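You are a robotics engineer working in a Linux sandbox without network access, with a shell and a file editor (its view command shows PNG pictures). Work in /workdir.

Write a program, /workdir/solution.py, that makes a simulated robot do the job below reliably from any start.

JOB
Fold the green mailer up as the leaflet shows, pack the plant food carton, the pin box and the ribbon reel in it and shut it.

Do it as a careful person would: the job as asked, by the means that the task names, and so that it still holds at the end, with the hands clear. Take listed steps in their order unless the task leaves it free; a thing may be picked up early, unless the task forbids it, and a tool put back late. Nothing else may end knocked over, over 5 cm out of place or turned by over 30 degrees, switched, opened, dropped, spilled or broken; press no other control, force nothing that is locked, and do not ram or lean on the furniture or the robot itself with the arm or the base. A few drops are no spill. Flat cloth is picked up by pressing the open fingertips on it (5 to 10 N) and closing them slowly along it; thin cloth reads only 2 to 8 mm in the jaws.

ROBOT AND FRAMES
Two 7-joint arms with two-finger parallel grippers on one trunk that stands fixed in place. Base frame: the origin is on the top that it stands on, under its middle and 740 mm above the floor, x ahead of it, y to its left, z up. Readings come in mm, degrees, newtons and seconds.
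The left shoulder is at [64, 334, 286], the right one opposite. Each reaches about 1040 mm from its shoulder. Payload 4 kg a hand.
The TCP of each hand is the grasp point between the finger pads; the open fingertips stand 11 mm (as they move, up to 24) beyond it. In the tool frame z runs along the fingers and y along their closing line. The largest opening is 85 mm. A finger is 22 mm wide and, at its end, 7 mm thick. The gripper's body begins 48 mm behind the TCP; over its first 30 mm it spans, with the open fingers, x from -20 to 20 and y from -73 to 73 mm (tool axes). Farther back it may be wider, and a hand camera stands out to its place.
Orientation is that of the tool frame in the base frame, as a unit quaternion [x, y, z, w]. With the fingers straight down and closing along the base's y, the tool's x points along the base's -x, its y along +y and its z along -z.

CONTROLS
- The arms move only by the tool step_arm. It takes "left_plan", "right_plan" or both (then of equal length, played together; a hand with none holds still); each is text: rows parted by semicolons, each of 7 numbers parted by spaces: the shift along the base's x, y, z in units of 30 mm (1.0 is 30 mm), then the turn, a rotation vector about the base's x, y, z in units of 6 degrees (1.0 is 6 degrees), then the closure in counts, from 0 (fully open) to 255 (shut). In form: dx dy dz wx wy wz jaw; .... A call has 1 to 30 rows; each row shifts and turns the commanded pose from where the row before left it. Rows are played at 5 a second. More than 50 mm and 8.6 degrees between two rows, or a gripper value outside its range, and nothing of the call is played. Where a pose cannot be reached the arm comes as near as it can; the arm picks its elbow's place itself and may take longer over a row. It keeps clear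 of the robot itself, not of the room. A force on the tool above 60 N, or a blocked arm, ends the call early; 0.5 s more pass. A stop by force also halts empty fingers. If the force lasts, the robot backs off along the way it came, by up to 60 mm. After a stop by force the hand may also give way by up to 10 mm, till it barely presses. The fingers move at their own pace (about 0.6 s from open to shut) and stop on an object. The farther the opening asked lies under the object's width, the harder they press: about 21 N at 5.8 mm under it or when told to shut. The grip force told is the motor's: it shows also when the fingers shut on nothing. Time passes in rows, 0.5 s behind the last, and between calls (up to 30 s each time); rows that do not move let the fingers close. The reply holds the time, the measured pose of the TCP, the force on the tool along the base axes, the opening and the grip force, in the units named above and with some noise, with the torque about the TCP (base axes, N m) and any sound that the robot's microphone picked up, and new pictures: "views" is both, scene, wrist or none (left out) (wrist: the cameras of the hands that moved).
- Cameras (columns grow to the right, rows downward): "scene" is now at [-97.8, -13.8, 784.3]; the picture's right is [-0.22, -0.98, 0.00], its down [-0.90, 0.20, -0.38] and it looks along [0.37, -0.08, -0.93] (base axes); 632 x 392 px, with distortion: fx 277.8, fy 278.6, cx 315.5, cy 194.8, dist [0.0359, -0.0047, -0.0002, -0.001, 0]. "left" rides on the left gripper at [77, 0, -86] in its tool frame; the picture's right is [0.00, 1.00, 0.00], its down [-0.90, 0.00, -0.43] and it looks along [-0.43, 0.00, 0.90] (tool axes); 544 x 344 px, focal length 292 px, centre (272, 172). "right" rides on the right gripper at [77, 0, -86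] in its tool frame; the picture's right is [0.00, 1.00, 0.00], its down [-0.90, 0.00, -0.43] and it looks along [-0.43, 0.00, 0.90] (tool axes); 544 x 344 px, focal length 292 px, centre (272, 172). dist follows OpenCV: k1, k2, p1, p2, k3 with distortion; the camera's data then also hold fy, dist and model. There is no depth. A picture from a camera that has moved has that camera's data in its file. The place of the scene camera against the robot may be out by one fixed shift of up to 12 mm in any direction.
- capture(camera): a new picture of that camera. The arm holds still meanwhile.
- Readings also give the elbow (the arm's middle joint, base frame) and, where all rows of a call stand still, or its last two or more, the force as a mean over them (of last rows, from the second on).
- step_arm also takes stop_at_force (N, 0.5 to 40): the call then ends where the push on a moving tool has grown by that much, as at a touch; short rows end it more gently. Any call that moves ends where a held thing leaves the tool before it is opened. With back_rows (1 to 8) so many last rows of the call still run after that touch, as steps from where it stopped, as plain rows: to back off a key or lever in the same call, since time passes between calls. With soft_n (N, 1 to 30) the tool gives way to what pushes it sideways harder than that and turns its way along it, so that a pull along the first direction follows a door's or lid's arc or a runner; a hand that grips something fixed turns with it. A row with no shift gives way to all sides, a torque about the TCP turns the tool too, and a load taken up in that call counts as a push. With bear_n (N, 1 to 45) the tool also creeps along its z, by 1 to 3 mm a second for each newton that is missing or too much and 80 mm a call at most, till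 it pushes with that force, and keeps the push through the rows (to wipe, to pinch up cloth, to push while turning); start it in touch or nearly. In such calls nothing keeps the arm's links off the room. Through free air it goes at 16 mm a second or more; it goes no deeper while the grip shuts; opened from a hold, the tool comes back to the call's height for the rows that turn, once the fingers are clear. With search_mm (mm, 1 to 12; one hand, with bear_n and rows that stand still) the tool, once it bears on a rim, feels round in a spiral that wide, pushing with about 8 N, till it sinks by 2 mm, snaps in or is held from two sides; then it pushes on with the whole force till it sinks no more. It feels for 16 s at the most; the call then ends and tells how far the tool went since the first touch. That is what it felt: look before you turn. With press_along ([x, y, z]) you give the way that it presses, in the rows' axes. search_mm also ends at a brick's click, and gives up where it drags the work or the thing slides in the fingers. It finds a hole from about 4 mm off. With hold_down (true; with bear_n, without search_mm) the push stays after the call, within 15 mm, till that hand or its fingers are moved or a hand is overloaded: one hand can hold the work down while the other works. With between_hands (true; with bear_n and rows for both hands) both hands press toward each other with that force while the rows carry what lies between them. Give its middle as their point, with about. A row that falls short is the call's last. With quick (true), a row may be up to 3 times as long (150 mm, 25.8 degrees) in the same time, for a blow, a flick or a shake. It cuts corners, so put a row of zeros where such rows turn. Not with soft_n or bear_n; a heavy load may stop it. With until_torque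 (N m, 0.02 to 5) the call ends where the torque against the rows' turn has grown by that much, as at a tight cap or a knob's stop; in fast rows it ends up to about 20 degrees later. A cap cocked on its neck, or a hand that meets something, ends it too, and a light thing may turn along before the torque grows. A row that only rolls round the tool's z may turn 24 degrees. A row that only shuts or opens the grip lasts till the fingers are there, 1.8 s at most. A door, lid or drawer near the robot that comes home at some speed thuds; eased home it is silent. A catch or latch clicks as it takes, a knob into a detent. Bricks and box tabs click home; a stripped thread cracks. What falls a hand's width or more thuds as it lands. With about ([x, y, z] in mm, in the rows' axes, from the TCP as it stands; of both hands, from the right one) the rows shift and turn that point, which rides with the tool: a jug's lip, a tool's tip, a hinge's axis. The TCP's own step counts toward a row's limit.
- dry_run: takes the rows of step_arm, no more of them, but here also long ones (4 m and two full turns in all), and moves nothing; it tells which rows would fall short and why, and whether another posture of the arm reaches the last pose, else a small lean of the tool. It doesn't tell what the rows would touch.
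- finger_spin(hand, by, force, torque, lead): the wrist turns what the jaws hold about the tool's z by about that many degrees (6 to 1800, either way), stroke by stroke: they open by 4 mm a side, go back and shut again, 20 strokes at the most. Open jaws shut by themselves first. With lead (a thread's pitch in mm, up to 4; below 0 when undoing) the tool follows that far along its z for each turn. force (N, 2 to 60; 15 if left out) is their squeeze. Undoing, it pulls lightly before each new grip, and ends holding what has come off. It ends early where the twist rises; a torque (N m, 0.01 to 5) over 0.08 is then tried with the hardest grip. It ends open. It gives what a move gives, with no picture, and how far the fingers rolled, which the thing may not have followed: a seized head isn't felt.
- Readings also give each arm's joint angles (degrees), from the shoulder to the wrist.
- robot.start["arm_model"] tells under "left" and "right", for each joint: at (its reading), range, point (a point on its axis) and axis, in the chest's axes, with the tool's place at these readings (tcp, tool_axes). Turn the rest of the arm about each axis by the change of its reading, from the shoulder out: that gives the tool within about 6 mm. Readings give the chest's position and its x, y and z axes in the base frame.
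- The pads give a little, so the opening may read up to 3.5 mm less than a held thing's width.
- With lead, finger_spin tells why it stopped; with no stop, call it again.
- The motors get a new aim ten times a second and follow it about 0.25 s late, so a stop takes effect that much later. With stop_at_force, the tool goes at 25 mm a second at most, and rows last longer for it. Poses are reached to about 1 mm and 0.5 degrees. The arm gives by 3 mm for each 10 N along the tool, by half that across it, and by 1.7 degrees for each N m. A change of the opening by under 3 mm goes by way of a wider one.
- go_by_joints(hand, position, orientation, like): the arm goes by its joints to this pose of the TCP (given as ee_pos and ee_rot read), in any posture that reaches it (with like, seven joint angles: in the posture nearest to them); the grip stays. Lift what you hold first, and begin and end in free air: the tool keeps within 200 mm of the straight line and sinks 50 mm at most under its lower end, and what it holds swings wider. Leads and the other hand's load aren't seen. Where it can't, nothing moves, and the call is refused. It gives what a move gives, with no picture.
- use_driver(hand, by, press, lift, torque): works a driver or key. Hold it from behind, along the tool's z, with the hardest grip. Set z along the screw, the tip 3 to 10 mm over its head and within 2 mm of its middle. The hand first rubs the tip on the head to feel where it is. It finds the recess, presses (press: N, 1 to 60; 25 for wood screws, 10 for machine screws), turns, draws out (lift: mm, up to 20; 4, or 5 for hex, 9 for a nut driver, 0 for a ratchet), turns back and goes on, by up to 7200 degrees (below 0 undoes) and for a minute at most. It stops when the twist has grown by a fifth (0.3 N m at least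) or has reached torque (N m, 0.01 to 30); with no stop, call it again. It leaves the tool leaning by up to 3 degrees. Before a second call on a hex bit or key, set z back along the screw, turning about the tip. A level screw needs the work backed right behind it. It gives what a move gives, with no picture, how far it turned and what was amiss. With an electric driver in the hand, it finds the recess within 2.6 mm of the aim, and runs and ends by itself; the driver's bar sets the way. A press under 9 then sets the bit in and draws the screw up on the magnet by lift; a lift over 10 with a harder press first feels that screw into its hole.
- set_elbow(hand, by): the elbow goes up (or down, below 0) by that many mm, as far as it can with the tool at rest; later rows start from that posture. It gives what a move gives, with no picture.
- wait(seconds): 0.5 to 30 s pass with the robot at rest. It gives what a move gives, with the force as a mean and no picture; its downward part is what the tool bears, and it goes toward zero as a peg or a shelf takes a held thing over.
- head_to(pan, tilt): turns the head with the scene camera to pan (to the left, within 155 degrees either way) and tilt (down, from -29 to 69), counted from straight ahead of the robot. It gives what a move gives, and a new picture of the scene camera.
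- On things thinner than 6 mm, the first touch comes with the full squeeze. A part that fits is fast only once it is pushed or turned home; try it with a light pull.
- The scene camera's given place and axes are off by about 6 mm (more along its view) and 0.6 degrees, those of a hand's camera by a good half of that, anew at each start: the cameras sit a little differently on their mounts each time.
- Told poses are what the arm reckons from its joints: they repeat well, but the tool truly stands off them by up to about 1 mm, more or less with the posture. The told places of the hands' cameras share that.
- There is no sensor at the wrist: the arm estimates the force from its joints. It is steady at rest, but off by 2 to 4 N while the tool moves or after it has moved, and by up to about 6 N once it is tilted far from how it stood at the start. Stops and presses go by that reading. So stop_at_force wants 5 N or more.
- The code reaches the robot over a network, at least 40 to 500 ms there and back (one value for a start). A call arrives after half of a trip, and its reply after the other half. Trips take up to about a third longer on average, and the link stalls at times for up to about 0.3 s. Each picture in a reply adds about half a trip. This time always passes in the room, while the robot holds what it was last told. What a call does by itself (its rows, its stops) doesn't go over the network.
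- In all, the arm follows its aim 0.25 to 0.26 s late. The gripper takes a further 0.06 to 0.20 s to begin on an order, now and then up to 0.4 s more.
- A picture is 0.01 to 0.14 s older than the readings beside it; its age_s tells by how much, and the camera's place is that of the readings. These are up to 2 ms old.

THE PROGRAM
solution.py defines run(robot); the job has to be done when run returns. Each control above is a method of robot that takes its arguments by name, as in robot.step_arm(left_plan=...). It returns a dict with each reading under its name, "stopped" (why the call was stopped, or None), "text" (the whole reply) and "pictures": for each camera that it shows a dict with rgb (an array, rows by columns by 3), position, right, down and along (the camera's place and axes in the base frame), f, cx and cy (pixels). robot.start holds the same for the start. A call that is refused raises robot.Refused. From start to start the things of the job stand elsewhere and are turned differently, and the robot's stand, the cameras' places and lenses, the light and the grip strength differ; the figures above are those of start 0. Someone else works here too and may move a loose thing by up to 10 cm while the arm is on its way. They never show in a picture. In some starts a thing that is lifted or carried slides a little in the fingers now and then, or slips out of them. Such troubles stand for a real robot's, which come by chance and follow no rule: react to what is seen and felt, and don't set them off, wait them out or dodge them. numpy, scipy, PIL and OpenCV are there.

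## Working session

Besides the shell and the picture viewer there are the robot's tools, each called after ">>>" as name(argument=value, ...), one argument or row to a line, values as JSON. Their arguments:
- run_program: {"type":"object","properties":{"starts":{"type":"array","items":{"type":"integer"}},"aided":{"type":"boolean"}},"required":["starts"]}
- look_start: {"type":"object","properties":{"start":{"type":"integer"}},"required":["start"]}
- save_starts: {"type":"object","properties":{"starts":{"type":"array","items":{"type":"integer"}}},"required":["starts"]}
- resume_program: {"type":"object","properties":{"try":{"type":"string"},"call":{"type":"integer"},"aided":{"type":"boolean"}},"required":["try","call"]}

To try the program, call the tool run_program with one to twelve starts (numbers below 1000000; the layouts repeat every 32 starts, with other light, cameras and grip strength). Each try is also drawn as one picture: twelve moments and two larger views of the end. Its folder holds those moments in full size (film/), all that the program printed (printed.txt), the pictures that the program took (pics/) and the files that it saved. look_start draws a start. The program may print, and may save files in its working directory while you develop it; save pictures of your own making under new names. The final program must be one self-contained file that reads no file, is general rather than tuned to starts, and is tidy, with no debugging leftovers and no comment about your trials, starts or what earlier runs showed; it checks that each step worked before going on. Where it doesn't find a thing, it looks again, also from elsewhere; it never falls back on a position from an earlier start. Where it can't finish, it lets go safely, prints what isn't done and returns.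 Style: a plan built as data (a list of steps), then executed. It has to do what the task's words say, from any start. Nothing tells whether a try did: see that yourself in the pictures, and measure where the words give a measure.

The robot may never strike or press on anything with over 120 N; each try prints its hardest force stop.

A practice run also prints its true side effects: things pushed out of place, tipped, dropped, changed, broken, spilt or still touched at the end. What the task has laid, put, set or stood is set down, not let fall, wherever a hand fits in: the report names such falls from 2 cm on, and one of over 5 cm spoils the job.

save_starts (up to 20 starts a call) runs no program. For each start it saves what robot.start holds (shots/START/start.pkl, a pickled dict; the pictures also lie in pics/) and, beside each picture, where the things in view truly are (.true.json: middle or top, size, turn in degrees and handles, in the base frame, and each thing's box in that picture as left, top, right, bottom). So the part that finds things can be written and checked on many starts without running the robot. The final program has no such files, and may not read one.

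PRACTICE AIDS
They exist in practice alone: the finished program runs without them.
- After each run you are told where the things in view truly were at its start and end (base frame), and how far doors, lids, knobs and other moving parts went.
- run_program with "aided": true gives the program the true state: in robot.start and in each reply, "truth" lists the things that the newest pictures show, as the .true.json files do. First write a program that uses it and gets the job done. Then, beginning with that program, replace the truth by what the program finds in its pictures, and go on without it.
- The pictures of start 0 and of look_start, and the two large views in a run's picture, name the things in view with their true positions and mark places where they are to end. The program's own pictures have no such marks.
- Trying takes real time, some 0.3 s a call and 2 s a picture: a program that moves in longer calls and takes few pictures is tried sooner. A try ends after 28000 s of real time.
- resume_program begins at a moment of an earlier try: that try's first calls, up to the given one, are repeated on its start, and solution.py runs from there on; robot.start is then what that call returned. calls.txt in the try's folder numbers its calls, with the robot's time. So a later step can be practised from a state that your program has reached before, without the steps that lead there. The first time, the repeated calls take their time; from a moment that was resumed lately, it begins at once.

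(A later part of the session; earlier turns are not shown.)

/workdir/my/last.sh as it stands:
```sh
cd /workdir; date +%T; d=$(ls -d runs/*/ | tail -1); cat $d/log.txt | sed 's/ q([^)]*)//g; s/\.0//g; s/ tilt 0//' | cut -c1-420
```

```bash
cd /workdir && cat my/ops0.py
```

```text
HAND={1:'left',-1:'right'}
def ori(side=0,front=0,cam=0):
    """top of tool leans to +X by side, to the front by front; camera looks from the front, turned toward +X by cam"""
    z=-unit([np.tan(np.radians(side)),-np.tan(np.radians(front)),1])
    return R.align_vectors([z],[[0,0,-1]])[0].as_matrix()@tool((0,0,-1),(sind(cam),-cosd(cam),0))
def ori2(side=0,front=0,cam=0):
    return Ry(side)@Rx(front)@tool((0,0,-1),(sind(cam),-cosd(cam),0))
def ext(M,n,w=0): return 11*abs(M[:,0]@n)+(6+w/2)*abs(M[:,1]@n)
Z=V(0,0,1)
def T(g,tip,M,w=0,n=None): return g.W(tip,M[:,2],M[:,0],w,n)
def cur(g,h):
    p,M=g.cmd[h]; w=85*(1-g.jaw[h]/255); return (p+M[:,2]*tip_ext(w)-g.o)@g.M,g.M.T@M,w
def up(g,h,z=110):
    t,M,w=cur(g,h); return T(g,(t[0],t[1],max(z,t[2])),M,w)
def hold(g,x,y,M,w=70,press=8):
    z=3+ext(M,Z,w)
    return [T(g,(x,y,110),M,w),T(g,(x,y,z+12),M,w),T(g,(x,y,z-press),M,w,4)]
def touch(M,n,w=0): return 11*np.tanh(8*M[:,0]@n)*M[:,0]+(6+w/2)*np.tanh(8*M[:,1]@n)*M[:,1]
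def fold(g,hinge,out,Rr,M,to,top=65,r=None,a0=9):
    hinge=V(*hinge,1.5); out=V(*out,0); r=r or Rr-13
    def P(a,r,n=None):
        nn=out*sind(a)-Z*cosd(a); c=hinge+r*(out*cosd(a)+Z*sind(a))+1.5*nn
        t=c+touch(M,nn if a>90 else out); t[2]=max(t[2],ext(M,Z)+4)
        return T(g,t,M,0,n)
    f=[P(top,Rr+8),P(45,Rr+14),P(a0,Rr+10),P(a0+3,Rr-6)]+[P(a,np.interp(a,[20,70,100],[Rr-10,r-6,r])) for a in np.linspace(22,to,12)]
    b=[P(a,r) for a in np.linspace(to,to*0.6-8,5)[1:]]+[P(to*0.6-12,Rr+25)]
    return f,b
def dwell(g,t=3):
    if not g.fake: g.robot.wait(seconds=t); g.n+=1
def front_ear(g,s,to=152):
    h=HAND[s]; M=ori(0,10)
    def P(a,r=None):
        d=V(s*cosd(a),sind(a),0); n=V(s*sind(a),-cosd(a),0); r=r or np.interp(a,[0,60,120],[41,44,38])
        z=np.interp(a,[15,45],[22,35]); y=np.interp(a,[40,90,150],[-57,-62,-70])
        return T(g,V(s*90,y,z)+d*r+n*1.5+touch(M,n)*V(1,1,0),M)
    p=T(g,(s*131,-112,22),M)
    g.go('ear',**{h:[(p[0]+Z*80,*p[1:]),p]+[P(a) for a in np.linspace(-10,45,6)]}); g.see()
    g.go('ear',**{h:[P(a) for a in np.linspace(55,to,10)]}); dwell(g); g.see()
    g.go('back',**{h:[P(a) for a in np.linspace(to,80,5)[1:]]}); g.go('up',**{h:[up(g,h)]})
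def ready(g):
    P={}
    for h,s in(('left',1),('right',-1)):
        p,M=g.cmd[h]; d=np.sign(g.r[h+'_joint angles'][6])*s; q=V(400,s*300,330)
        P[h]=[(p+(q-p)*k/3,Rz(60*k*d)@M,0,None) for k in(1,2,3)]
    g.go('ready',w=8.3,**P)
def press(g,h,N=25):
    for i in range(3):
        f=g.r[h+'_wrist_force'][2]
        if g.fake or abs(f-N)<4: return
        p,M=g.cmd[h]; g.go('press',**{h:[(p-Z*np.clip((N-f)/2.6,-5,5),M,g.jaw[h],2)]})
def lift(g,h,name,hinge,out,Rr,M,top=62,over=3):
    hinge=V(*hinge,0); out=V(*out,0)
    def P(u,z,n=None): return T(g,hinge+out*(u+ext(M,out))+Z*(z+ext(M,Z)),M,0,n)
    g.go(name+' feel',**{h:[P(Rr+8,100),P(Rr+8,12),P(Rr+6,-2,3),P(Rr-4,-2,4)]})
    p,N=g.meas(h); u=((p+N[:,2]*tip_ext(0)-g.o)@g.M-hinge)@out-ext(M,out); log('edge',round(u,1))
    r=u-over
    g.go(name+' lift',**{h:[P(r,-2)]+[P(r*cosd(a),-2+r*sind(a)+2*sind(a)) for a in [3,7,12]+list(np.linspace(18,top,7))]}); g.see()
def crease(g,h,name,hinge,out,Rr,M,to,hinge2=None,M2=None,over=3):
    lift(g,h,name,hinge,out,Rr,M,over=over)
    f0,b=fold(g,hinge,out,Rr,M,to)
    f,b=fold(g,hinge2 or hinge,out,Rr,M if M2 is None else M2,to)
    g.go(name+' fold',**{h:f0[:2]+f[1:]}); dwell(g); g.see()
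    g.go(name+' back',**{h:b+[(b[-1][0]+Z*20,*b[-1][1:])]})
def drag(g,h,at,goal,M,N=15,v=10):
    g.go('hold',**{h:hold(g,*at,M,85,N/3)}); press(g,h,N)
    t,M,w=cur(g,h); o0=g.o.copy(); a0=np.degrees(np.arctan2(g.M[1,0],g.M[0,0])); W=[]
    for k in np.linspace(0,1,5)[1:]:
        g.o=o0+(V(*goal[:2],0)-o0)*k; g.M=Rz(a0+(goal[2]-a0)*k); W.append(T(g,t,M,w))
    g.go('drag',v=v,**{h:W}); g.see(); g.frame()

def carry(g,h,goal,v=20):
    t,M,w=cur(g,h); o0=g.o.copy(); a0=np.degrees(np.arctan2(g.M[1,0],g.M[0,0])); W=[]
    for k in np.linspace(0,1,5)[1:]:
        g.o=o0+(V(*goal[:2],0)-o0)*k; g.M=Rz(a0+(goal[2]-a0)*k); W.append(T(g,t,M,w))
    g.go('carry',v=v,**{h:W}); g.see()
def by_ear(g,s,goal):
    h=HAND[s]; M=ori(0,25); t=V(s*91,92,26)
    g.go('pinch',**{h:[T(g,t+Z*60,M,40),T(g,t,M,40),T(g,t,M,0,4),T(g,t,M,0,2)]})
    carry(g,h,goal)
    g.go('let go',**{h:[T(g,t,M,30,3),T(g,t+Z*50,M,30)]}); g.see(); g.frame()
def back_wall(g,s,hh=17,over=6):
    h=HAND[s]
    def P(a,o,n=None):
        M=ori(0,np.interp(a,[0,60],[3,18])); k=np.interp(a,[30,80],[hh,25])
        v=65-o; c=V(s*90.5,56.5+v*cosd(a)-k*sind(a),1.5+v*sind(a)+k*cosd(a))
        return T(g,c-M[:,0]*11,M,0,n)
    p=P(0,-10)
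    g.go('behind',**{h:[(p[0]+Z*55,*p[1:]),p,P(0,over-2,3)]})
    g.go('raise',**{h:[P(a,over) for a in np.linspace(5,87,18)]})
def side(g,s,L=48,W=56,Y=8):
    h=HAND[s]
    def P(a,b,w=W,off=0,n=None):
        M=ori(0,np.interp(a,[30,90],[18,28]))
        d=lambda t:V(s*cosd(t),0,sind(t))
        c=V(s*93.2,Y,1.5)+69*d(a)+7*d(a+np.clip(b-60,0,90))+1.5*d(a+b-90)
        c=c+L*d(a+b) if a+b>90 else c+66*d(a+b)-(66-L)*Z
        x=np.interp(a+b,[170,190],[7,0])
        return T(g,c+V(s*(x+w/2+off),0,ext(M,Z)),M,w,n)
    def Q(b):
        x=86.2+L*cosd(90+b)+1.5*cosd(b)
        return P(90,b,min(W,max(95.5-x,0)))
    p=P(0,22,off=10)
    g.go('under',**{h:[(p[0]+Z*90,*p[1:]),p,P(0,25),P(0,33),P(0,42),P(0,50),P(5,55),P(12,60),P(20,60),P(30,60)]})
    g.go('wall',**{h:[P(a,60) for a in np.linspace(38,91,8)]})
    g.go('over',**{h:[P(91,b) for b in(70,80,90)]})
    g.go('over',**{h:[Q(b) for b in (100,110,120,130)]})
    g.go('down',**{h:[Q(b) for b in np.linspace(137,160,4)]})
    g.go('down',**{h:[Q(b) for b in np.linspace(165,180,4)]})
    t,M,w=cur(g,h)
    for z in(18,10,5,2,-1,-3,-5,-7,-9):
        g.go('deeper',**{h:[T(g,(s*89.7,Y,z),M,9,2)]})
        if g.r[h+'_wrist_force'][2]>46: break
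    g.go('pinch',**{h:[T(g,(s*89.7,Y,z),M,0,4)]})
def take_ear(g,s,goal):
    h=HAND[s]; o=HAND[-s]; M=ori(0,15); t=V(s*90,28,10)
    g.go('take',**{h:[T(g,t+V(0,-22,82),M,30),T(g,t,M,30),T(g,t,M,0,4),T(g,t,M,0,2)]})
    u,N,w=cur(g,o); g.go('off',**{o:[T(g,u+V(0,-8,30),N),T(g,u+V(-s*260,-60,70),N,56)]})
    carry(g,h,goal)
    g.go('down',**{h:[T(g,t-Z*12,M,0,3)]}); press(g,h,30)
def upright(g,s):
    h=HAND[s]; M=ori(0,10)
    g.go('upright',**{h:[T(g,(s*75,-122,100),M),T(g,(s*75,-122,44),M),T(g,(s*75,-76,46),M),T(g,(s*75,-67,46),M,0,3)]}); g.see()
    g.go('back',**{h:[T(g,(s*75,-85,50),M),T(g,(s*75,-90,100),M)]}); g.see()
def rest(g,d):
    A=HAND[d]; B=HAND[-d]
    g.frame()
    g.go('aside',**{A:[T(g,(d*330,-170,150),ori(0,10),60)]})
    by_ear(g,-d,(305,142*d,90))
    g.go('hold',**{A:hold(g,23*d,0,ori(0,12),50)}); press(g,A,36)
    g.frame(); back_wall(g,-d); press(g,B,18); g.see('scene'); need(g,'back wall',80)
    g.go('up',**{A:[up(g,A,20),T(g,(d*30,0,50),ori(0,15),40),T(g,(d*50,0,90),ori(0,15),30)]}); g.frame()
    take_ear(g,d,(235,0,90)); g.see(B); g.frame()
    side(g,-d); g.see(B)
def need(g,name,lo):
    if not g.fake and g.T[name]['now']<lo: log('FAILED',name); raise SystemExit
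def side(g,s,Y=8):
    h=HAND[s]; d=lambda t:V(s*cosd(t),0,sind(t))
    def K(x,z,ph=0,w=0,fr=28,n=None):
        M=ori2(s*ph,fr); return T(g,V(s*x,Y,z+11*sind(fr))+d(-ph)*w/2,M,w,n)
    def A(a,b,L=48):
        c=V(93.2,0,1.5)+76*V(cosd(a),0,sind(a)); u=V(cosd(a+b),0,sind(a+b))
        c=c+L*u if a+b>90 else c+66*u-(66-L)*Z
        return K(c[0]+8.5,c[2],0,0,np.interp(a,[30,90],[18,28]))
    def D(th,L):
        ph=np.interp(th,[190,225,250],[25,8,0]); x=86.2+L*cosd(th)+1.5*sind(th); z=71+L*sind(th)-1.5*cosd(th)
        return K(x,z-5*abs(sind(th)),ph,(96.5-x)/cosd(ph))
    def B(a,b,w):
        c=V(93.2,0,1.5)+76*V(cosd(a),0,sind(a)); u=V(cosd(a+b),0,sind(a+b))
        c=c+48*u if a+b>65 else c+66*u-18*V(cosd(65),0,sind(65))
        return K(c[0]+8,c[2]-6,25,w,np.interp(a,[30,90],[18,28]))
    g.go('under',**{h:[K(246,100,25,fr=18),K(246,9,25,fr=18)]+[B(*k) for k in((0,25,0),(0,33,0),(0,42,0),(0,50,5),(5,55,15),(12,60,25),(20,60,35),(30,60,45),(42,60,58),(54,60,58),(66,60,62),(78,60,70),(88,65,76))]})
    g.go('over',**{h:[K(42,80,25,74),K(41,78,25,60)]})
    g.go('atop',**{h:[K(41,80,20,66),K(41,82,0,60),K(41,82,0,47,n=2)]})
    g.go('break',**{h:[K(40,76,0,47),K(38,71,0,47)]})
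    g.go('break',**{h:[K(36,67,0,47),K(34,63,0,47),K(34,63,0,47,n=10)]})
    g.go('off',**{h:[K(40,85,0,47),K(70,120,0,47),K(125,120,25,58)]})
    g.go('again',**{h:[K(113,97,25,58),K(95,85,25,58),K(73,78,25,58),K(42,76,25,59)]})
    g.go('over',**{h:[D(183,48),D(192,48),D(205,48)]})
    g.go('down',**{h:[D(th,50) for th in(218,230,242,252,259,265,270)]})
    g.go('home',**{h:[K(84.5,15,0,10.5,n=2),K(84.5,4,0,10.5,n=3),K(84.5,-3,0,10.5,n=3),K(89.7,-3,n=4)]})
    g.go('off',**{h:[K(89.7,8,n=2),K(74.7,12,0,30,n=3),K(74.7,40,0,30)]})
def take_ear(g,s):
    h=HAND[s]; o=HAND[-s]; M=ori(0,17); t=V(s*90,26,4.5)
    g.go('take',**{h:[T(g,t+V(0,-25,85),M,30),T(g,t+Z*5,M,30),T(g,t+Z*4,M,10,2),T(g,t,M,10,2),T(g,t,M,0,3)]})
    u,N,w=cur(g,o); g.go('off',**{o:[T(g,u+V(0,-8,30),N),T(g,u+V(-s*160,-30,70),N)]})
    press(g,h,30)

def take_wall(g,s,Y=-5,down=True):
    h=HAND[s]; M=ori(0,25); t=V(s*89.7,Y,45)
    g.go('take wall',**{h:([T(g,t+V(0,-20,45),M,30)] if down else [])+[T(g,t,M,30),T(g,t,M,0,4),T(g,t-Z*4,M,0,2)]})
def let_wall(g,s):
    h=HAND[s]; t,M,w=cur(g,h)
    g.go('let wall',**{h:[T(g,t+Z*4,M,0),T(g,t+Z*4,M,30,3),T(g,t+V(0,-25,55),M,30),T(g,t+V(s*80,-25,85),M,0)]})
def wing(g,s,bw=84):
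    h=HAND[s]; M=ori(0,35); z=122; H=V(s*82,56.5+z*cosd(bw),z)
    def P(a,r,n=None,back=0):
        d=V(s*cosd(a),-sind(a),0); nn=V(s*sind(a),cosd(a),0)
        return T(g,H+d*r+V(s*7*np.clip((150-a)/40,0,1),back+np.interp(a,[40,120],[7,-9]),0),M,0,n)
    g.go('wing feel',**{h:[P(0,75),P(0,63),P(0,54,3)]})
    g.go('wing lift',**{h:[P(a,54) for a in(5,10,16,23,30,40,50,60)]})
    g.go('wing fold',**{h:[P(70,50),P(85,46),P(100,44),P(115,44),P(130,44,back=2),P(145,44,back=4)]})
    g.go('wing fold',**{h:[P(160,44,back=6),P(175,44,back=8),P(175,44,15,back=8)]})
    g.go('wing back',**{h:[P(a,44) for a in(150,125,100,80)]+[P(60,80)]})

def lean_on(g,s):
    h=HAND[s]; M=ori2(s*28,10); e=V(s*cosd(28),0,-sind(28)); w=80
    P=lambda z,n=None:T(g,V(s*91,0,z)+e*w/2,M,w,n)
    g.go('lean on',**{h:[P(110),P(80),P(66,4)]}); press(g,h,22)
def across(s,lean): return Rx(lean)@tool((0,0,-1),(-s,0,0))
def tuck(g,s,X=25):
    h=HAND[s]; u=lambda a:V(0,-sind(a),cosd(a))
    def P(l,t,w=0,v=37,n=None): return T(g,V(s*X,63.7,70)+109.6*u(l)+v*u(l+t),across(s,l+t),w,n)
    g.go('above',**{h:[T(g,(s*X,-20,265),across(s,10),50),P(-7,7,50,85),P(-7,7,50),P(-7,7,n=4)]})
    g.go('bend',**{h:[P(-7-18*k,7+75*k) for k in np.linspace(0,1,8)]+[P(-25,82,n=8)]})
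    g.go('unbend',**{h:[P(-15,62),P(-5,42),P(-5,42,30,n=3),P(-5,42,30,90)]})
def shut(g,s,X=10):
    h=HAND[s]
    def P(y,z,lean,w,n=None): return T(g,V(s*X,y,z)+w/2*V(0,cosd(lean),sind(lean)),across(s,lean),w,n)
    g.go('behind',**{h:[P(30,255,10,0),P(100,245,10,0),P(100,172,10,0)]})
    g.go('wipe',**{h:[P(70,174,8,0),P(35,168,4,20)]})
    g.go('wipe',**{h:[P(5,155,0,45),P(-20,140,0,55),P(-45,138,0,55),P(-66,136,0,55)]})
    g.go('tuck in',**{h:[P(-63,126,6,56),P(-57,116,12,56),P(-51,107,18,54),P(-44,99,23,52)]})
    g.go('enter',**{h:[P(-46,90,27,52),P(-48,80,31,52)]})
    g.go('push',**{h:[P(-49,78,20,52),P(-50,77,10,52),P(-50,76,0,52)]})
    g.go('push',**{h:[P(-50,71,0,52,3)]}); g.see(h)
    g.go('off',**{h:[P(-50,100,0,52),P(-40,100,0,0,3)]})
    g.go('press',**{h:[P(-40,76,0,0),P(-40,66,0,0,3),P(-40,66,0,0,15)]})
    g.go('off',**{h:[P(-40,140,0,0)]})
```

```bash
cd /workdir && cat my/e2.py; echo -----; cat my/e3.py; echo -----; cat my/fake.py
```

```text
def run(robot):
    d=-1
    g=Rig(robot); g.frame((252,-53,93)); ready(g); M=ori(0,25)
    g.go('shove',right=[T(g,(-265,-30,60),M),T(g,(-265,-30,10),M),T(g,(-440,-20,10),M),T(g,(-420,-30,120),M)],left=[T(g,(310,-10,60),M),T(g,(310,-10,10),M),T(g,(440,-10,10),M),T(g,(400,-60,120),M)])
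    drag(g,'right',(0,10),(200,20,93),ori(0,0),15,10)
    if g.fake: g.frame((214,-8,92))
    g.go('up',right=[up(g,'right',100)])
    for s in(d,-d):
        g.frame(); h=HAND[s]; o=HAND[-s]
        g.go('aside',**{h:[T(g,(s*150,-140,130),ori(0,0))]})
        g.go('hold',**{o:hold(g,-s*66,32,ori(0,3),60)}); press(g,o,36)
        if s==d:
            lift(g,h,'front',(22*s,-56.5),(0,-1),69,ori(0,0),over=8); need(g,'front wall',45); g.frame()
            f0,b=fold(g,(22*s,-56.5),(0,-1),69,ori(0,0),150); f,b=fold(g,(72*s,-56.5),(0,-1),69,ori(15*s,15),153)
            g.go('fold',**{h:f0[:2]+f[1:]}); dwell(g,7); g.go('back',**{h:b})
        g.frame(); front_ear(g,s,158)
        if s!=d: upright(g,s)
        lift(g,h,'inner',(s*169.2,0),(s,0),66,ori(0,22),70,over=4)
        t,M,w=cur(g,h); g.go('up',**{h:[T(g,t+V(s*6,0,10),M),T(g,t+V(s*10,0,40),M)]})
        crease(g,h,'bear',(s*90,75),(s,0),50,ori(0,30),162,(s*90,68),ori(s*8,30),over=4)
        g.go('up',**{o:[up(g,o)]}); g.see('scene')
    rest(g,d)
-----
def stroke(g,pl,pr,pole,ang,N,v,lean=25,w=0,shift=(0,0)):
    g.o=V(0,0,0); g.M=np.eye(3); M=Ry(lean)@tool((0,0,-1),(1,0,0)); z=3+11*sind(lean)-N/2.6
    P={'left':V(*pl,0),'right':V(*pr,0)}; c=V(*pole,0)
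    g.go('down',**{h:[T(g,p+Z*40,M,w),T(g,p+Z*12,M,w),T(g,p+Z*z,M,w,2)] for h,p in P.items()})
    Q={h:[c+Rz(ang*k)@(p-c)+V(*shift,0)*k for k in np.linspace(0,1,8)[1:]] for h,p in P.items()}
    g.go(f'drag N{N} v{v}',**{h:[T(g,p+Z*z,M,w,v) for p in q] for h,q in Q.items()})
    g.go('up',**{h:[T(g,q[-1]+Z*40,M,w)] for h,q in Q.items()})
def run(robot):
    g=Rig(robot); ready(g); g.see('scene')
    stroke(g,(270,230),(250,50),(0,0),0,12,2,shift=(0,40))
    stroke(g,(270,230),(200,60),(0,0),0,12,1,shift=(60,0))
    stroke(g,(180,210),(200,50),(0,0),0,20,2,shift=(90,0))
    stroke(g,(190,220),(200,60),(0,0),0,6,2,shift=(60,0))
    g.see('scene'); c=V(*g.T['green mailer']['centre'][:2])+V(45,0)
    a=V(-50,80)
    stroke(g,c+a,c-a,c,-60,12,2)
    stroke(g,c+a,c-a,c,-60,24,2)
    a=V(50,80)
    stroke(g,c+a,c-a,c,60,12,1)
    stroke(g,c+a,c-a,c,60,12,4)
    stroke(g,c+a,c-a,c,60,6,2)
    g.see('scene')
-----
"""kinematic stand-in for the robot: reports reach and clearance margins"""
import numpy as np, pickle, sys, runpy
from scipy.spatial.transform import Rotation as R
SH={'left':np.array([60,330,285.6]),'right':np.array([60,-330,285.6])}
def unit(v): return v/np.linalg.norm(v)
def arm(h,p,M):
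    Wc=p-309.4*M[:,2]; d=Wc-SH[h]; D=np.linalg.norm(d); u=d/D
    up=unit(np.array([0,0,1.])-u*u[2]); c=np.clip((420.8**2+D*D-314.3**2)/(2*420.8*D),-1,1)
    E=SH[h]+420.8*(c*u+np.sqrt(1-c*c)*up); f=unit(Wc-E); n=np.cross(up,u)
    q6=np.degrees(np.arccos(np.clip(f@M[:,2],-1,1))); a6=unit(np.cross(f,M[:,2]))
    q5=np.degrees(np.arctan2(np.cross(n,a6)@f,n@a6))
    out=np.cross(M[:,2],a6); q7=np.degrees(np.arctan2(np.cross(out,M[:,0])@M[:,2],out@M[:,0]))
    return D,q5,q6,q7,E,Wc
def spheres(h,p,M,w):
    D,q5,q6,q7,E,Wc=arm(h,p,M); s=w/2
    L=[(0,k*(s+4),8,12) for k in(1,-1)]+[(0,k*(s+18),-28,18) for k in(1,-1)]+[(0,k*48,-62,24) for k in(1,-1)]+[(0,0,z,44) for z in(-100,-135,-170,-205,-240,-275,-309)]+[(72,0,-92,26),(55,25,-165,25),(55,-25,-165,25)]
    L=np.array(L,float); o=[np.c_[p+L[:,:3]@M.T,L[:,3]]]
    for a,b in((Wc,E),(E,SH[h])): o.append(np.c_[np.linspace(a,b,9),np.full(9,48)])
    return np.vstack(o)
class Fake:
    class Refused(Exception): pass
    def __init__(s,st):
        s.start=pickle.load(open(f'shots/{st}/start.pkl','rb')); s.s=dict(s.start); s.fake=True; s.info=''
    def pose(s,h): return np.array(s.s[h+'_ee_pos']),R.from_quat(s.s[h+'_ee_rot']).as_matrix()
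    def step_arm(s,left_plan=None,right_plan=None,**k):
        P={h:[list(map(float,r.split())) for r in t.split(';')] for h,t in(('left',left_plan),('right',right_plan)) if t}
        Q={h:[] for h in P}; gap=[];mast=[];leaf=[]
        for i in range(len(next(iter(P.values())))):
            for h in P:
                r=np.array(P[h][i]); p,M=s.pose(h); p=p+r[:3]*30; M=R.from_rotvec(r[3:6]*6,degrees=True).as_matrix()@M
                s.s[h+'_ee_pos']=p; s.s[h+'_ee_rot']=R.from_matrix(M).as_quat(); s.s[h+'_grip_width']=85*(1-r[6]/255); Q[h].append(arm(h,p,M)[:4])
            A,B=[spheres(h,*s.pose(h),s.s[h+'_grip_width']) for h in SH]
            gap.append((np.linalg.norm(A[:,None,:3]-B[None,:,:3],axis=2)-A[:,None,3]-B[None,:,3]).min())
            C=np.vstack([A,B]); mast.append((np.hypot(C[:,0],C[:,1])-C[:,3]-np.where(C[:,2]-C[:,3]<125,75,25)).min())
            Cl=C[C[:,2]-C[:,3]<270]; leaf.append(((345+0.6*Cl[:,2]-Cl[:,0])/1.17-Cl[:,3]).min() if len(Cl) else 999)
            s.s['clock']+=0.2
        s.s['clock']=round(s.s['clock']+0.8,1)
        s.info=' '.join(f"{h[0]}:D{min(q[0] for q in Q[h]):.0f} q5 {max((q[1] for q in Q[h]),key=abs):.0f} q6 {min(q[2] for q in Q[h]):.0f}-{max(q[2] for q in Q[h]):.0f} q7 {max((q[3] for q in Q[h]),key=abs):.0f}" for h in P)+f" gap {min(gap):.0f} mast {min(mast):.0f} leaf {min(leaf):.0f}"
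        return dict(s.s)
if __name__=='__main__':
    runpy.run_path('solution.py')['run'](Fake(int(sys.argv[1]))); print(open('log.txt').read())
```

```bash
cd /workdir && cat my/lay.py my/tab.py my/ortho.py my/sheet.py my/geom.py; ls runs | tail -12; ls shots/0 shots/0/pics; cat shots/0/pics/000_scene.true.json | head -c 3500
```

```text
import json
for s in range(32):
    T={}
    for c in ['scene','left','right']:
        for t in json.load(open(f'shots/{s}/pics/000_{c}.true.json'))['things']: T[t['name']]=t
    f=lambda n:'%5d %5d %4d'%(*T[n]['centre'][:2],T[n]['yaw']) if n in T else '      ?         '
    print('%2d'%s,' | '.join(f(n) for n in['green mailer','plant food carton','pin box','ribbon reel']))
import pickle,json,numpy as np,cv2
def proj(p,P):
    P=P-p['position'];z=P@p['along'];x=P@p['right']/z;y=P@p['down']/z
    k1,k2,p1,p2,k3=p.get('dist',[0]*5);r2=x*x+y*y;f=1+k1*r2+k2*r2**2+k3*r2**3
    xd=x*f+2*p1*x*y+p2*(r2+2*x*x);yd=y*f+p1*(r2+2*y*y)+2*p2*x*y
    u=xd*p['f']+p['cx'];v=yd*p.get('fy',p['f'])+p['cy'];bad=(z<=0)|(r2>2.2)
    u[bad]=-1;v[bad]=-1
    return u.astype('f'),v.astype('f')
ims=[]
for s in range(32):
    d=pickle.load(open(f'shots/{s}/start.pkl','rb'));p=d['pictures']['scene']
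    Y,X=np.meshgrid(np.arange(750,-750,-5.),np.arange(750,-250,-5.))
    o=cv2.remap(p['rgb'][...,::-1].copy(),*proj(p,np.stack([X,Y,0*X],-1)),cv2.INTER_LINEAR)
    for x in (0,200,400,600): cv2.line(o,(0,(750-x)//5),(300,(750-x)//5),(0,0,255),1)
    cv2.line(o,(150,0),(150,200),(0,0,255),1)
    cv2.putText(o,str(s),(3,20),0,0.7,(255,255,0),2);ims.append(o)
A=[0,1,2,3,5,9,12,13,16,18,19,23,25,27,30,31];B=[s for s in range(32) if s not in A]
ims=[ims[s] for s in A]+[ims[0]*0]*2+[ims[s] for s in B]+[ims[0]*0]*2
cv2.imwrite('my/a.png',np.vstack([np.hstack(ims[i:i+6]) for i in range(0,36,6)]))
import json,sys,numpy as np,cv2
def proj(p,P):
    P=P-np.array(p['position']);z=P@p['along'];x=P@p['right']/z;y=P@p['down']/z
    k1,k2,p1,p2,k3=p.get('dist',[0]*5);r2=x*x+y*y;f=1+k1*r2+k2*r2**2+k3*r2**3
    xd=x*f+2*p1*x*y+p2*(r2+2*x*x);yd=y*f+p1*(r2+2*y*y)+2*p2*x*y
    u=xd*p['f']+p['cx'];v=yd*p.get('fy',p['f'])+p['cy'];bad=(z<=0)|(r2>2.2)
    u[bad]=-1;v[bad]=-1
    return u.astype('f'),v.astype('f')
def ortho(png,x0,x1,y0,y1,z=0,sc=2,step=20):
    p=json.load(open(png[:-3]+'json')); im=cv2.imread(png)
    Y,X=np.meshgrid(np.arange(y1,y0,-1/sc),np.arange(x1,x0,-1/sc))
    o=cv2.remap(im,*proj(p,np.stack([X,Y,0*X+z],-1)),cv2.INTER_CUBIC)
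    px=lambda x,y:(int((y1-y)*sc),int((x1-x)*sc))
    for x in range(x0,x1,step):
        cv2.putText(o,str(x),px(x,y1),0,0.35,(0,0,255))
        for y in range(y0,y1,step): cv2.circle(o,px(x,y),1,(0,0,255),-1)
    for y in range(y0,y1,step*2): cv2.putText(o,str(y),px(x1-6,y+6),0,0.35,(0,0,255))
    for c,r in(((0,0),52),((60,330),46),((60,-330),46)): cv2.circle(o,px(*c),int(r*sc),(255,0,0),1)
    return o
if __name__=='__main__': cv2.imwrite('my/a.png',ortho(sys.argv[1],*map(int,sys.argv[2:])))
import sys
from PIL import Image
def sheet(paths,out,cols=3,scale=1.0):
    ims=[Image.open(p).convert('RGB') for p in paths]
    ims=[i.resize((int(i.width*scale),int(i.height*scale)),Image.LANCZOS) for i in ims]
    w=max(i.width for i in ims);h=max(i.height for i in ims)
    rows=(len(ims)+cols-1)//cols
    S=Image.new('RGB',(w*cols,h*rows))
    for k,i in enumerate(ims): S.paste(i,((k%cols)*w,(k//cols)*h))
    S.save(out)
if __name__=='__main__':
    sheet(sys.argv[4:],sys.argv[1],int(sys.argv[2]),float(sys.argv[3]))
import json,pickle,collections
import numpy as np, cv2
acc=collections.defaultdict(lambda: collections.defaultdict(list))
for s in range(32):
    T={}
    for c in ['scene','left','right']:
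        for t in json.load(open(f'shots/{s}/pics/000_{c}.true.json'))['things']: T[t['name']]=t
    m=T['green mailer']; a=np.radians(m['yaw']); Rm=np.array([[np.cos(a),-np.sin(a),0],[np.sin(a),np.cos(a),0],[0,0,1]])
    c=np.array(m['centre']);c[2]=0
    for n,t in T.items():
        if 'moves' in t:
            for k in ['centre','pivot']: acc[n][k].append((np.array(t[k])-c)@Rm)
            acc[n]['axis'].append(np.array(t['axis'])@Rm)
            if 'handles' in t: acc[n]['h'].append((np.array(t['handles'][0])-c)@Rm)
        if 'inside' in n: acc[n]['top'].append((np.array(t['top'])-c)@Rm)
for n in sorted(acc): print(n[13:],{k:np.mean(v,0).round(1).tolist() for k,v in acc[n].items()})
# ortho
def ortho(png,c,yaw,sc=3):
    p=json.load(open(png[:-3]+'json')); im=cv2.imread(png)
    X,Y=np.meshgrid(np.arange(-260,260,1/sc),np.arange(320,-140,-1/sc))
    a=np.radians(yaw);P=np.stack([c[0]+X*np.cos(a)-Y*np.sin(a),c[1]+X*np.sin(a)+Y*np.cos(a),0*X+3],-1)-p['position']
    z=P@p['along'];u=P@p['right']/z*p['f']+p['cx'];v=P@p['down']/z*p['f']+p['cy']
    o=cv2.remap(im,u.astype('f'),v.astype('f'),cv2.INTER_CUBIC)
    o=cv2.convertScaleAbs(o,alpha=1.4)
    for x in range(-260,260,20):
        cv2.putText(o,str(x),((x+260)*sc-10,12),0,0.4,(0,0,255))
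        for y in range(-140,321,20):
            cv2.circle(o,((x+260)*sc,(320-y)*sc),1,(0,0,255),-1)
            if x==-260: cv2.putText(o,str(y),(2,(320-y)*sc),0,0.4,(0,0,255))
    return o
cv2.imwrite('my/a.png',ortho('runs/003_start4/pics/013_left.png',[77,152],-86.3))
029_start27
030_start27
031_start27
032_start27
033_start27
034_start27
035_start27
036_start27
037_start27
038_start27
039_start27
040_start14
shots/0:
pics
start.pkl

shots/0/pics:
000_left.json
000_left.png
000_left.true.json
000_right.json
000_right.png
000_right.true.json
000_scene.json
000_scene.png
000_scene.true.json
{"time_s": 0.0, "things": [{"name": "green mailer", "centre": [242.0, -137.0, 2.0], "size": [186.0, 113.0, 3.0], "yaw": 128.0, "tilt": 0, "foot_top_z": [0.0, 3.0], "box": [302, 153, 368, 217]}, {"name": "plant food carton", "centre": [234.0, -528.0, 8.0], "size": [100.0, 50.0, 16.0], "yaw": -173.0, "tilt": 0, "foot_top_z": [0.0, 16.0], "box": [442, 146, 449, 158]}, {"name": "green mailer inside", "top": [239.0, -140.0, 3.0], "size": [142.0, 86.0], "yaw": 128.0}, {"name": "pin box", "centre": [308.0, 91.0, 8.0], "size": [85.0, 45.0, 16.0], "yaw": -49.0, "tilt": 0, "foot_top_z": [0.0, 16.0], "box": [243, 164, 273, 194]}, {"name": "ribbon reel", "centre": [144.0, 170.0, 8.0], "size": [54.0, 54.0, 16.0], "yaw": 125.0, "tilt": 0, "foot_top_z": [0.0, 16.0], "box": [229, 225, 249, 246]}, {"name": "green mailer front wall", "centre": [313.0, -81.0, 2.0], "moves": "turns", "axis": [0.62, -0.79, 0.0], "pivot": [286.0, -102.0, 2.0], "now": 0.0, "shut_open": [90.0, 0.0], "box": [285, 143, 339, 194]}, {"name": "green mailer right front ear", "centre": [241.0, 9.0, 2.0], "handles": [[226.0, 22.0, 2.0]], "moves": "turns", "axis": [0.79, 0.62, 0.0], "pivot": [258.0, -10.0, 2.0], "now": -0.0, "shut_open":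 [90.0, 0.0], "box": [279, 182, 301, 205]}, {"name": "green mailer left front ear", "centre": [384.0, -172.0, 2.0], "handles": [[392.0, -190.0, 2.0]], "moves": "turns", "axis": [-0.79, -0.62, 0.0], "pivot": [370.0, -151.0, 2.0], "now": -0.0, "shut_open": [90.0, 0.0], "box": [323, 135, 347, 153]}, {"name": "green mailer left inner wall", "centre": [368.0, -297.0, 2.0], "handles": [[384.0, -317.0, 2.0]], "moves": "turns", "axis": [-0.79, -0.62, 0.0], "pivot": [347.0, -270.0, 2.0], "now": 0.0, "shut_open": [90.0, 0.0], "box": [354, 125, 392, 155]}, {"name": "green mailer right outer wall", "centre": [163.0, -36.0, 2.0], "moves": "turns", "axis": [0.79, 0.62, 0.0], "pivot": [184.0, -64.0, 2.0], "now": -0.0, "shut_open": [90.0, 0.0], "box": [287, 195, 331, 236]}, {"name": "green mailer left wall top", "centre": [345.0, -267.0, 2.0], "moves": "turns", "axis": [-0.79, -0.62, 0.0], "pivot": [342.0, -265.0, 2.0], "now": 0.0, "shut_open": [90.0, 0.0], "box": [353, 139, 381, 157]}, {"name": "green mailer left outer wall", "centre": [321.0, -238.0, 2.0], "moves": "turns", "axis": [-0.79, -0.62, 0.0], "pivot": [300.0, -210.0, 2.0], "now": -0.0, "shut_open": [90.0, 0.0], "box": [339, 139, 381, 172]}, {"name": "green mailer right wall top", "centre": [139.0, -7.0, 2.0], "moves": "turns", "axis": [0.79, 0.62, 0.0], "pivot": [142.0, -9.0, 2.0], "now": 0.0, "shut_open": [90.0, 0.0], "box": [286, 212, 315, 237]}, {"name": "green mailer right inner wall", "centre": [116.0, 23.0, 2.0], "handles": [[100.0, 43.0, 2.0]], "moves": "turns", "axis": [0.79, 0.62, 0.0], "pivot": [137.0, -4.0, 2.0], "now": 0.0, "shut_open": [90.0, 0.0], "box": [271, 214, 314, 250]}, {"name": "green mailer left back ear", "centre": [243.0, -283.0, 2.0], "handles": [[258.0, -296.0, 2.0]], "moves": "turns", "axis": [-0.79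, -0.62, 0.0], "pivot": [225.0, -264.0, 2.0], "now": 0.0, "shut_open": [90.0, 0.0], "box": [368, 163, 391, 186]}, {"name": "green mailer back wall", "centre": [170.0, -193.0, 2.0], "moves": "turns", "axis": [-0.62, 0.79, 0.0], "pivot": [198.0, -172.0, 2.0], "now": -0.0, "shut_open": [90.0, 0.0], "box": [332, 174, 386, 232]}]}
```

View /workdir/start0/pics/000_scene.png

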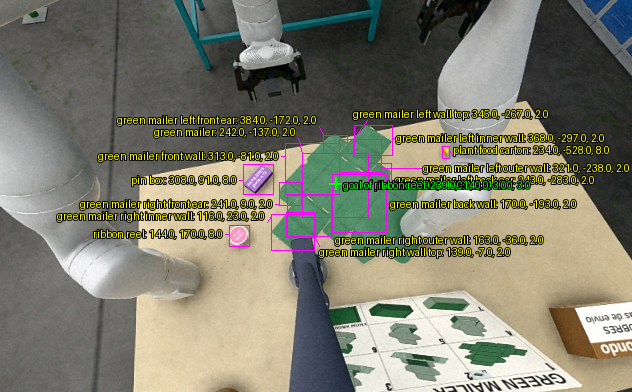

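```bash
cd /workdir && python3 my/lay.py && python3 my/tab.py && cat runs/039_start27/log.txt | sed 's/ q([^)]*)//g; s/\.0//g; s/ tilt 0//' | cut -c1-260 | head -70
```

```text
 0   242  -137  128 |   234  -528 -173 |   308    91  -49 |   144   170  125
 1   179   -11  101 |   177  -536  132 |   329    94  -80 |   253   281   44
 2   226   -25  108 |   264  -346  118 |   206   395  125 |   217   263  122
 3   254  -255   96 |    80  -550  147 |   266   106 -128 |    22   128  -20
 4    77   152  -86 |   274   437    3 |    16  -197  -39 |   221   -61  -45
 5   280  -165   98 |   207  -521  -33 |    91   104   81 |   154   202  -60
 6    99  -161  -88 |    53   168   -6 |   348  -404  152 |   233  -358  -30
 7   114   164 -112 |   154   589  -37 |   125  -137  157 |   326  -139 -125
 8   122  -160  -99 |   177   154   -5 |   198  -422  -63 |    86  -553  118
 9   233   -23  109 |   260  -382 -154 |    35   201  176 |   164   289  128
10   128   156  -78 |   315   410  126 |   138  -167 -108 |   288  -129   87
11   193  -280  -84 |   301    16   66 |   110  -693  158 |       ?         
12   244   109   71 |   259  -309 -102 |   260   429   59 |   397   261 -141
13   302    46  101 |   280  -257  113 |   234   349  159 |   385   280 -112
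14   108   141  -89 |   284   470   74 |   126  -207 -147 |   279   -46  -79
15   165   117 -119 |   188   444   50 |    36  -164    8 |   215  -169  179
16   164  -141   57 |   181  -430 -157 |   182   142  -27 |    20   192   69
17   121   165  -79 |       ?          |   127  -145  154 |   292   -12  -77
18   289  -157  110 |   262  -545  119 |   335    81  -29 |   148   205  -44
19   177   -71  125 |    50  -564   22 |   245   139  158 |    23   200   80
20   140   149  -63 |   299   421  167 |   211  -168 -125 |    94  -125  112
21   210  -434  -59 |   138   -96   14 |   460  -675  -77 |   518  -433   64
22   114  -156  -82 |   150   164 -127 |   327  -341  -59 |   225  -427 -158
23   215  -272   81 |    35  -595  -53 |   242    74  -21 |    38    94  107
24   181    71 -122 |   263   433  116 |   155  -216   10 |   335  -197   70
25   291    86  111 |   134  -206  102 |   342   364  156 |    75   231  146
26   203  -443  -65 |    15  -127 -122 |   519  -592    4 |   521  -448  144
27   252   -53   93 |   298  -399  116 |   242   330  108 |   133   195  179
28   210   204 -113 |   144   573  -99 |   129  -150  172 |   267   -32  157
29   108  -161  -99 |    60   176  -59 |    43  -536  177 |   322  -419 -155
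30   247  -178   65 |   225  -613  -62 |   207   148  -52 |   109    88  -85
31   223   -81   67 |   261  -443   42 |   351   204 -158 |   183   228   83
122 see  @=239,29,2,90,0 RFE=90 RWT=88 RIW=92 ROW=90 LLW=95 LWT=76 FW=86 LOW=90 LFE=90 LIW=103 RLW=12 LBE=90
123 see 
124 seat t=273 | (l F(-1,2,8)) | r (-87,-24,75) e(0,1,7) F(-2,0,23) w0 >  LWT=85 LIW=95  {'heard': 'click, click'}
125 off t=274 | (l F(-1,1,9)) | r (-89,-24,89) e(-1,1,-1) F(-2,-1,0) w0 >   
126 take wall t=277 | (l F(-2,2,8)) | r (-91,-25,43) e(-1,0,2) F(-1,-1,6) w10 >   
127 let wall t=280 | l (169,-51,126) e(1,0,0) F(-1,-1,0) w0 | (r F(-1,-2,7)) >  BW=84  
128 wing feel t=282 | l (146,76,124) e(3,0,2) F(6,0,4) w0 | (r F(-4,-2,8)) >  @=236,27,2,92,0 RLW=20  
129 wing lift t=284 | l (117,25,123) e(1,-1,1) F(0,0,2) w0 | (r F(-3,-1,7)) >  @=239,28,2,90,0 RLW=68  
130 wing fold t=286 | l (47,38,122) e(1,-1,0) F(1,-1,0) w0 | (r F(-3,-1,7)) >  RLW=147  
131 wing fold t=290 | l (39,64,123) e(1,-1,1) F(-1,-1,0) w0 | (r F(-2,-1,8)) >  RLW=172 L=-7  
132 wing back t=292 | l (130,2,122) e(1,-1,0) F(-2,0,2) w0 | (r F(-2,-1,8)) >  RLW=98  
133 see 
134 let wall t=294 | r (-171,-49,125) e(-2,1,-1) F(-1,-1,1) w0 >  L=-2  
135 lean on t=297 | r (-127,0,52) e(-1,0,4) F(-2,0,15) w82 >  LBE=91  
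136 press t=298 | r (-127,0,52) e(-1,0,6) F(-4,0,20) w83 >  LFE=91  
137 above t=305 | l (27,76,215) e(1,-1,-1) F(-1,1,2) w3 | (r F(-3,1,20)) >  TF=6 L=0  
138 bend t=310 | l (26,77,191) e(1,-2,1) F(1,-3,4) w3 | (r F(-1,1,20)) >  TF=79 L=-16  
139 unbend t=313 | l (26,18,251) e(1,-1,0) F(0,0,1) w30 | (r F(-2,1,20)) >  TF=41 L=-1  
140 see 
141 behind t=316 | l (11,100,172) e(1,0,0) F(-2,1,0) w0 | (r F(-1,1,20)) >   
142 wipe t=317 | l (11,45,170) e(1,0,1) F(-1,3,2) w20 | (r F(-1,0,20)) >  L=24 BW=86  
143 wipe t=319 | l (11,-40,137) e(1,-1,1) F(-1,1,2) w55 | (r F(-1,0,20)) >  TF=44 L=50 BW=91  
144 tuck in t=320 | l (11,-24,112) e(1,-3,3) F(-3,-2,4) w53 | (r F(-1,0,20)) >  TF=103 L=53  
145 enter t=321 | l (11,-29,95) e(1,-3,1) F(-1,-2,5) w53 | (r F(-1,0,20)) >  L=64  
146 push t=323 | l (11,-25,77) e(1,-1,1) F(0,-2,5) w53 | (r F(-1,0,20)) >  L=86 TF=91 RWT=86  
147 push t=324 | l (11,-24,73) e(1,0,2) F(-2,-1,3) w53 | (r F(-1,0,20)) >  L=91 TF=88  
148 see  BW=87
149 off t=325 | l (11,-40,101) e(1,0,1) F(-2,1,1) w0 | (r F(-1,0,20)) >   
150 press t=330 | l (11,-41,67) e(1,-1,1) F(-1,1,0) w0 | (r F(-1,0,20)) >  L=95 TF=84  
151 off t=331 | l (11,-40,141) e(1,0,1) F(-1,2,-1) w0 | (r F(-1,0,20)) >   
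152 see 
154 see 
```

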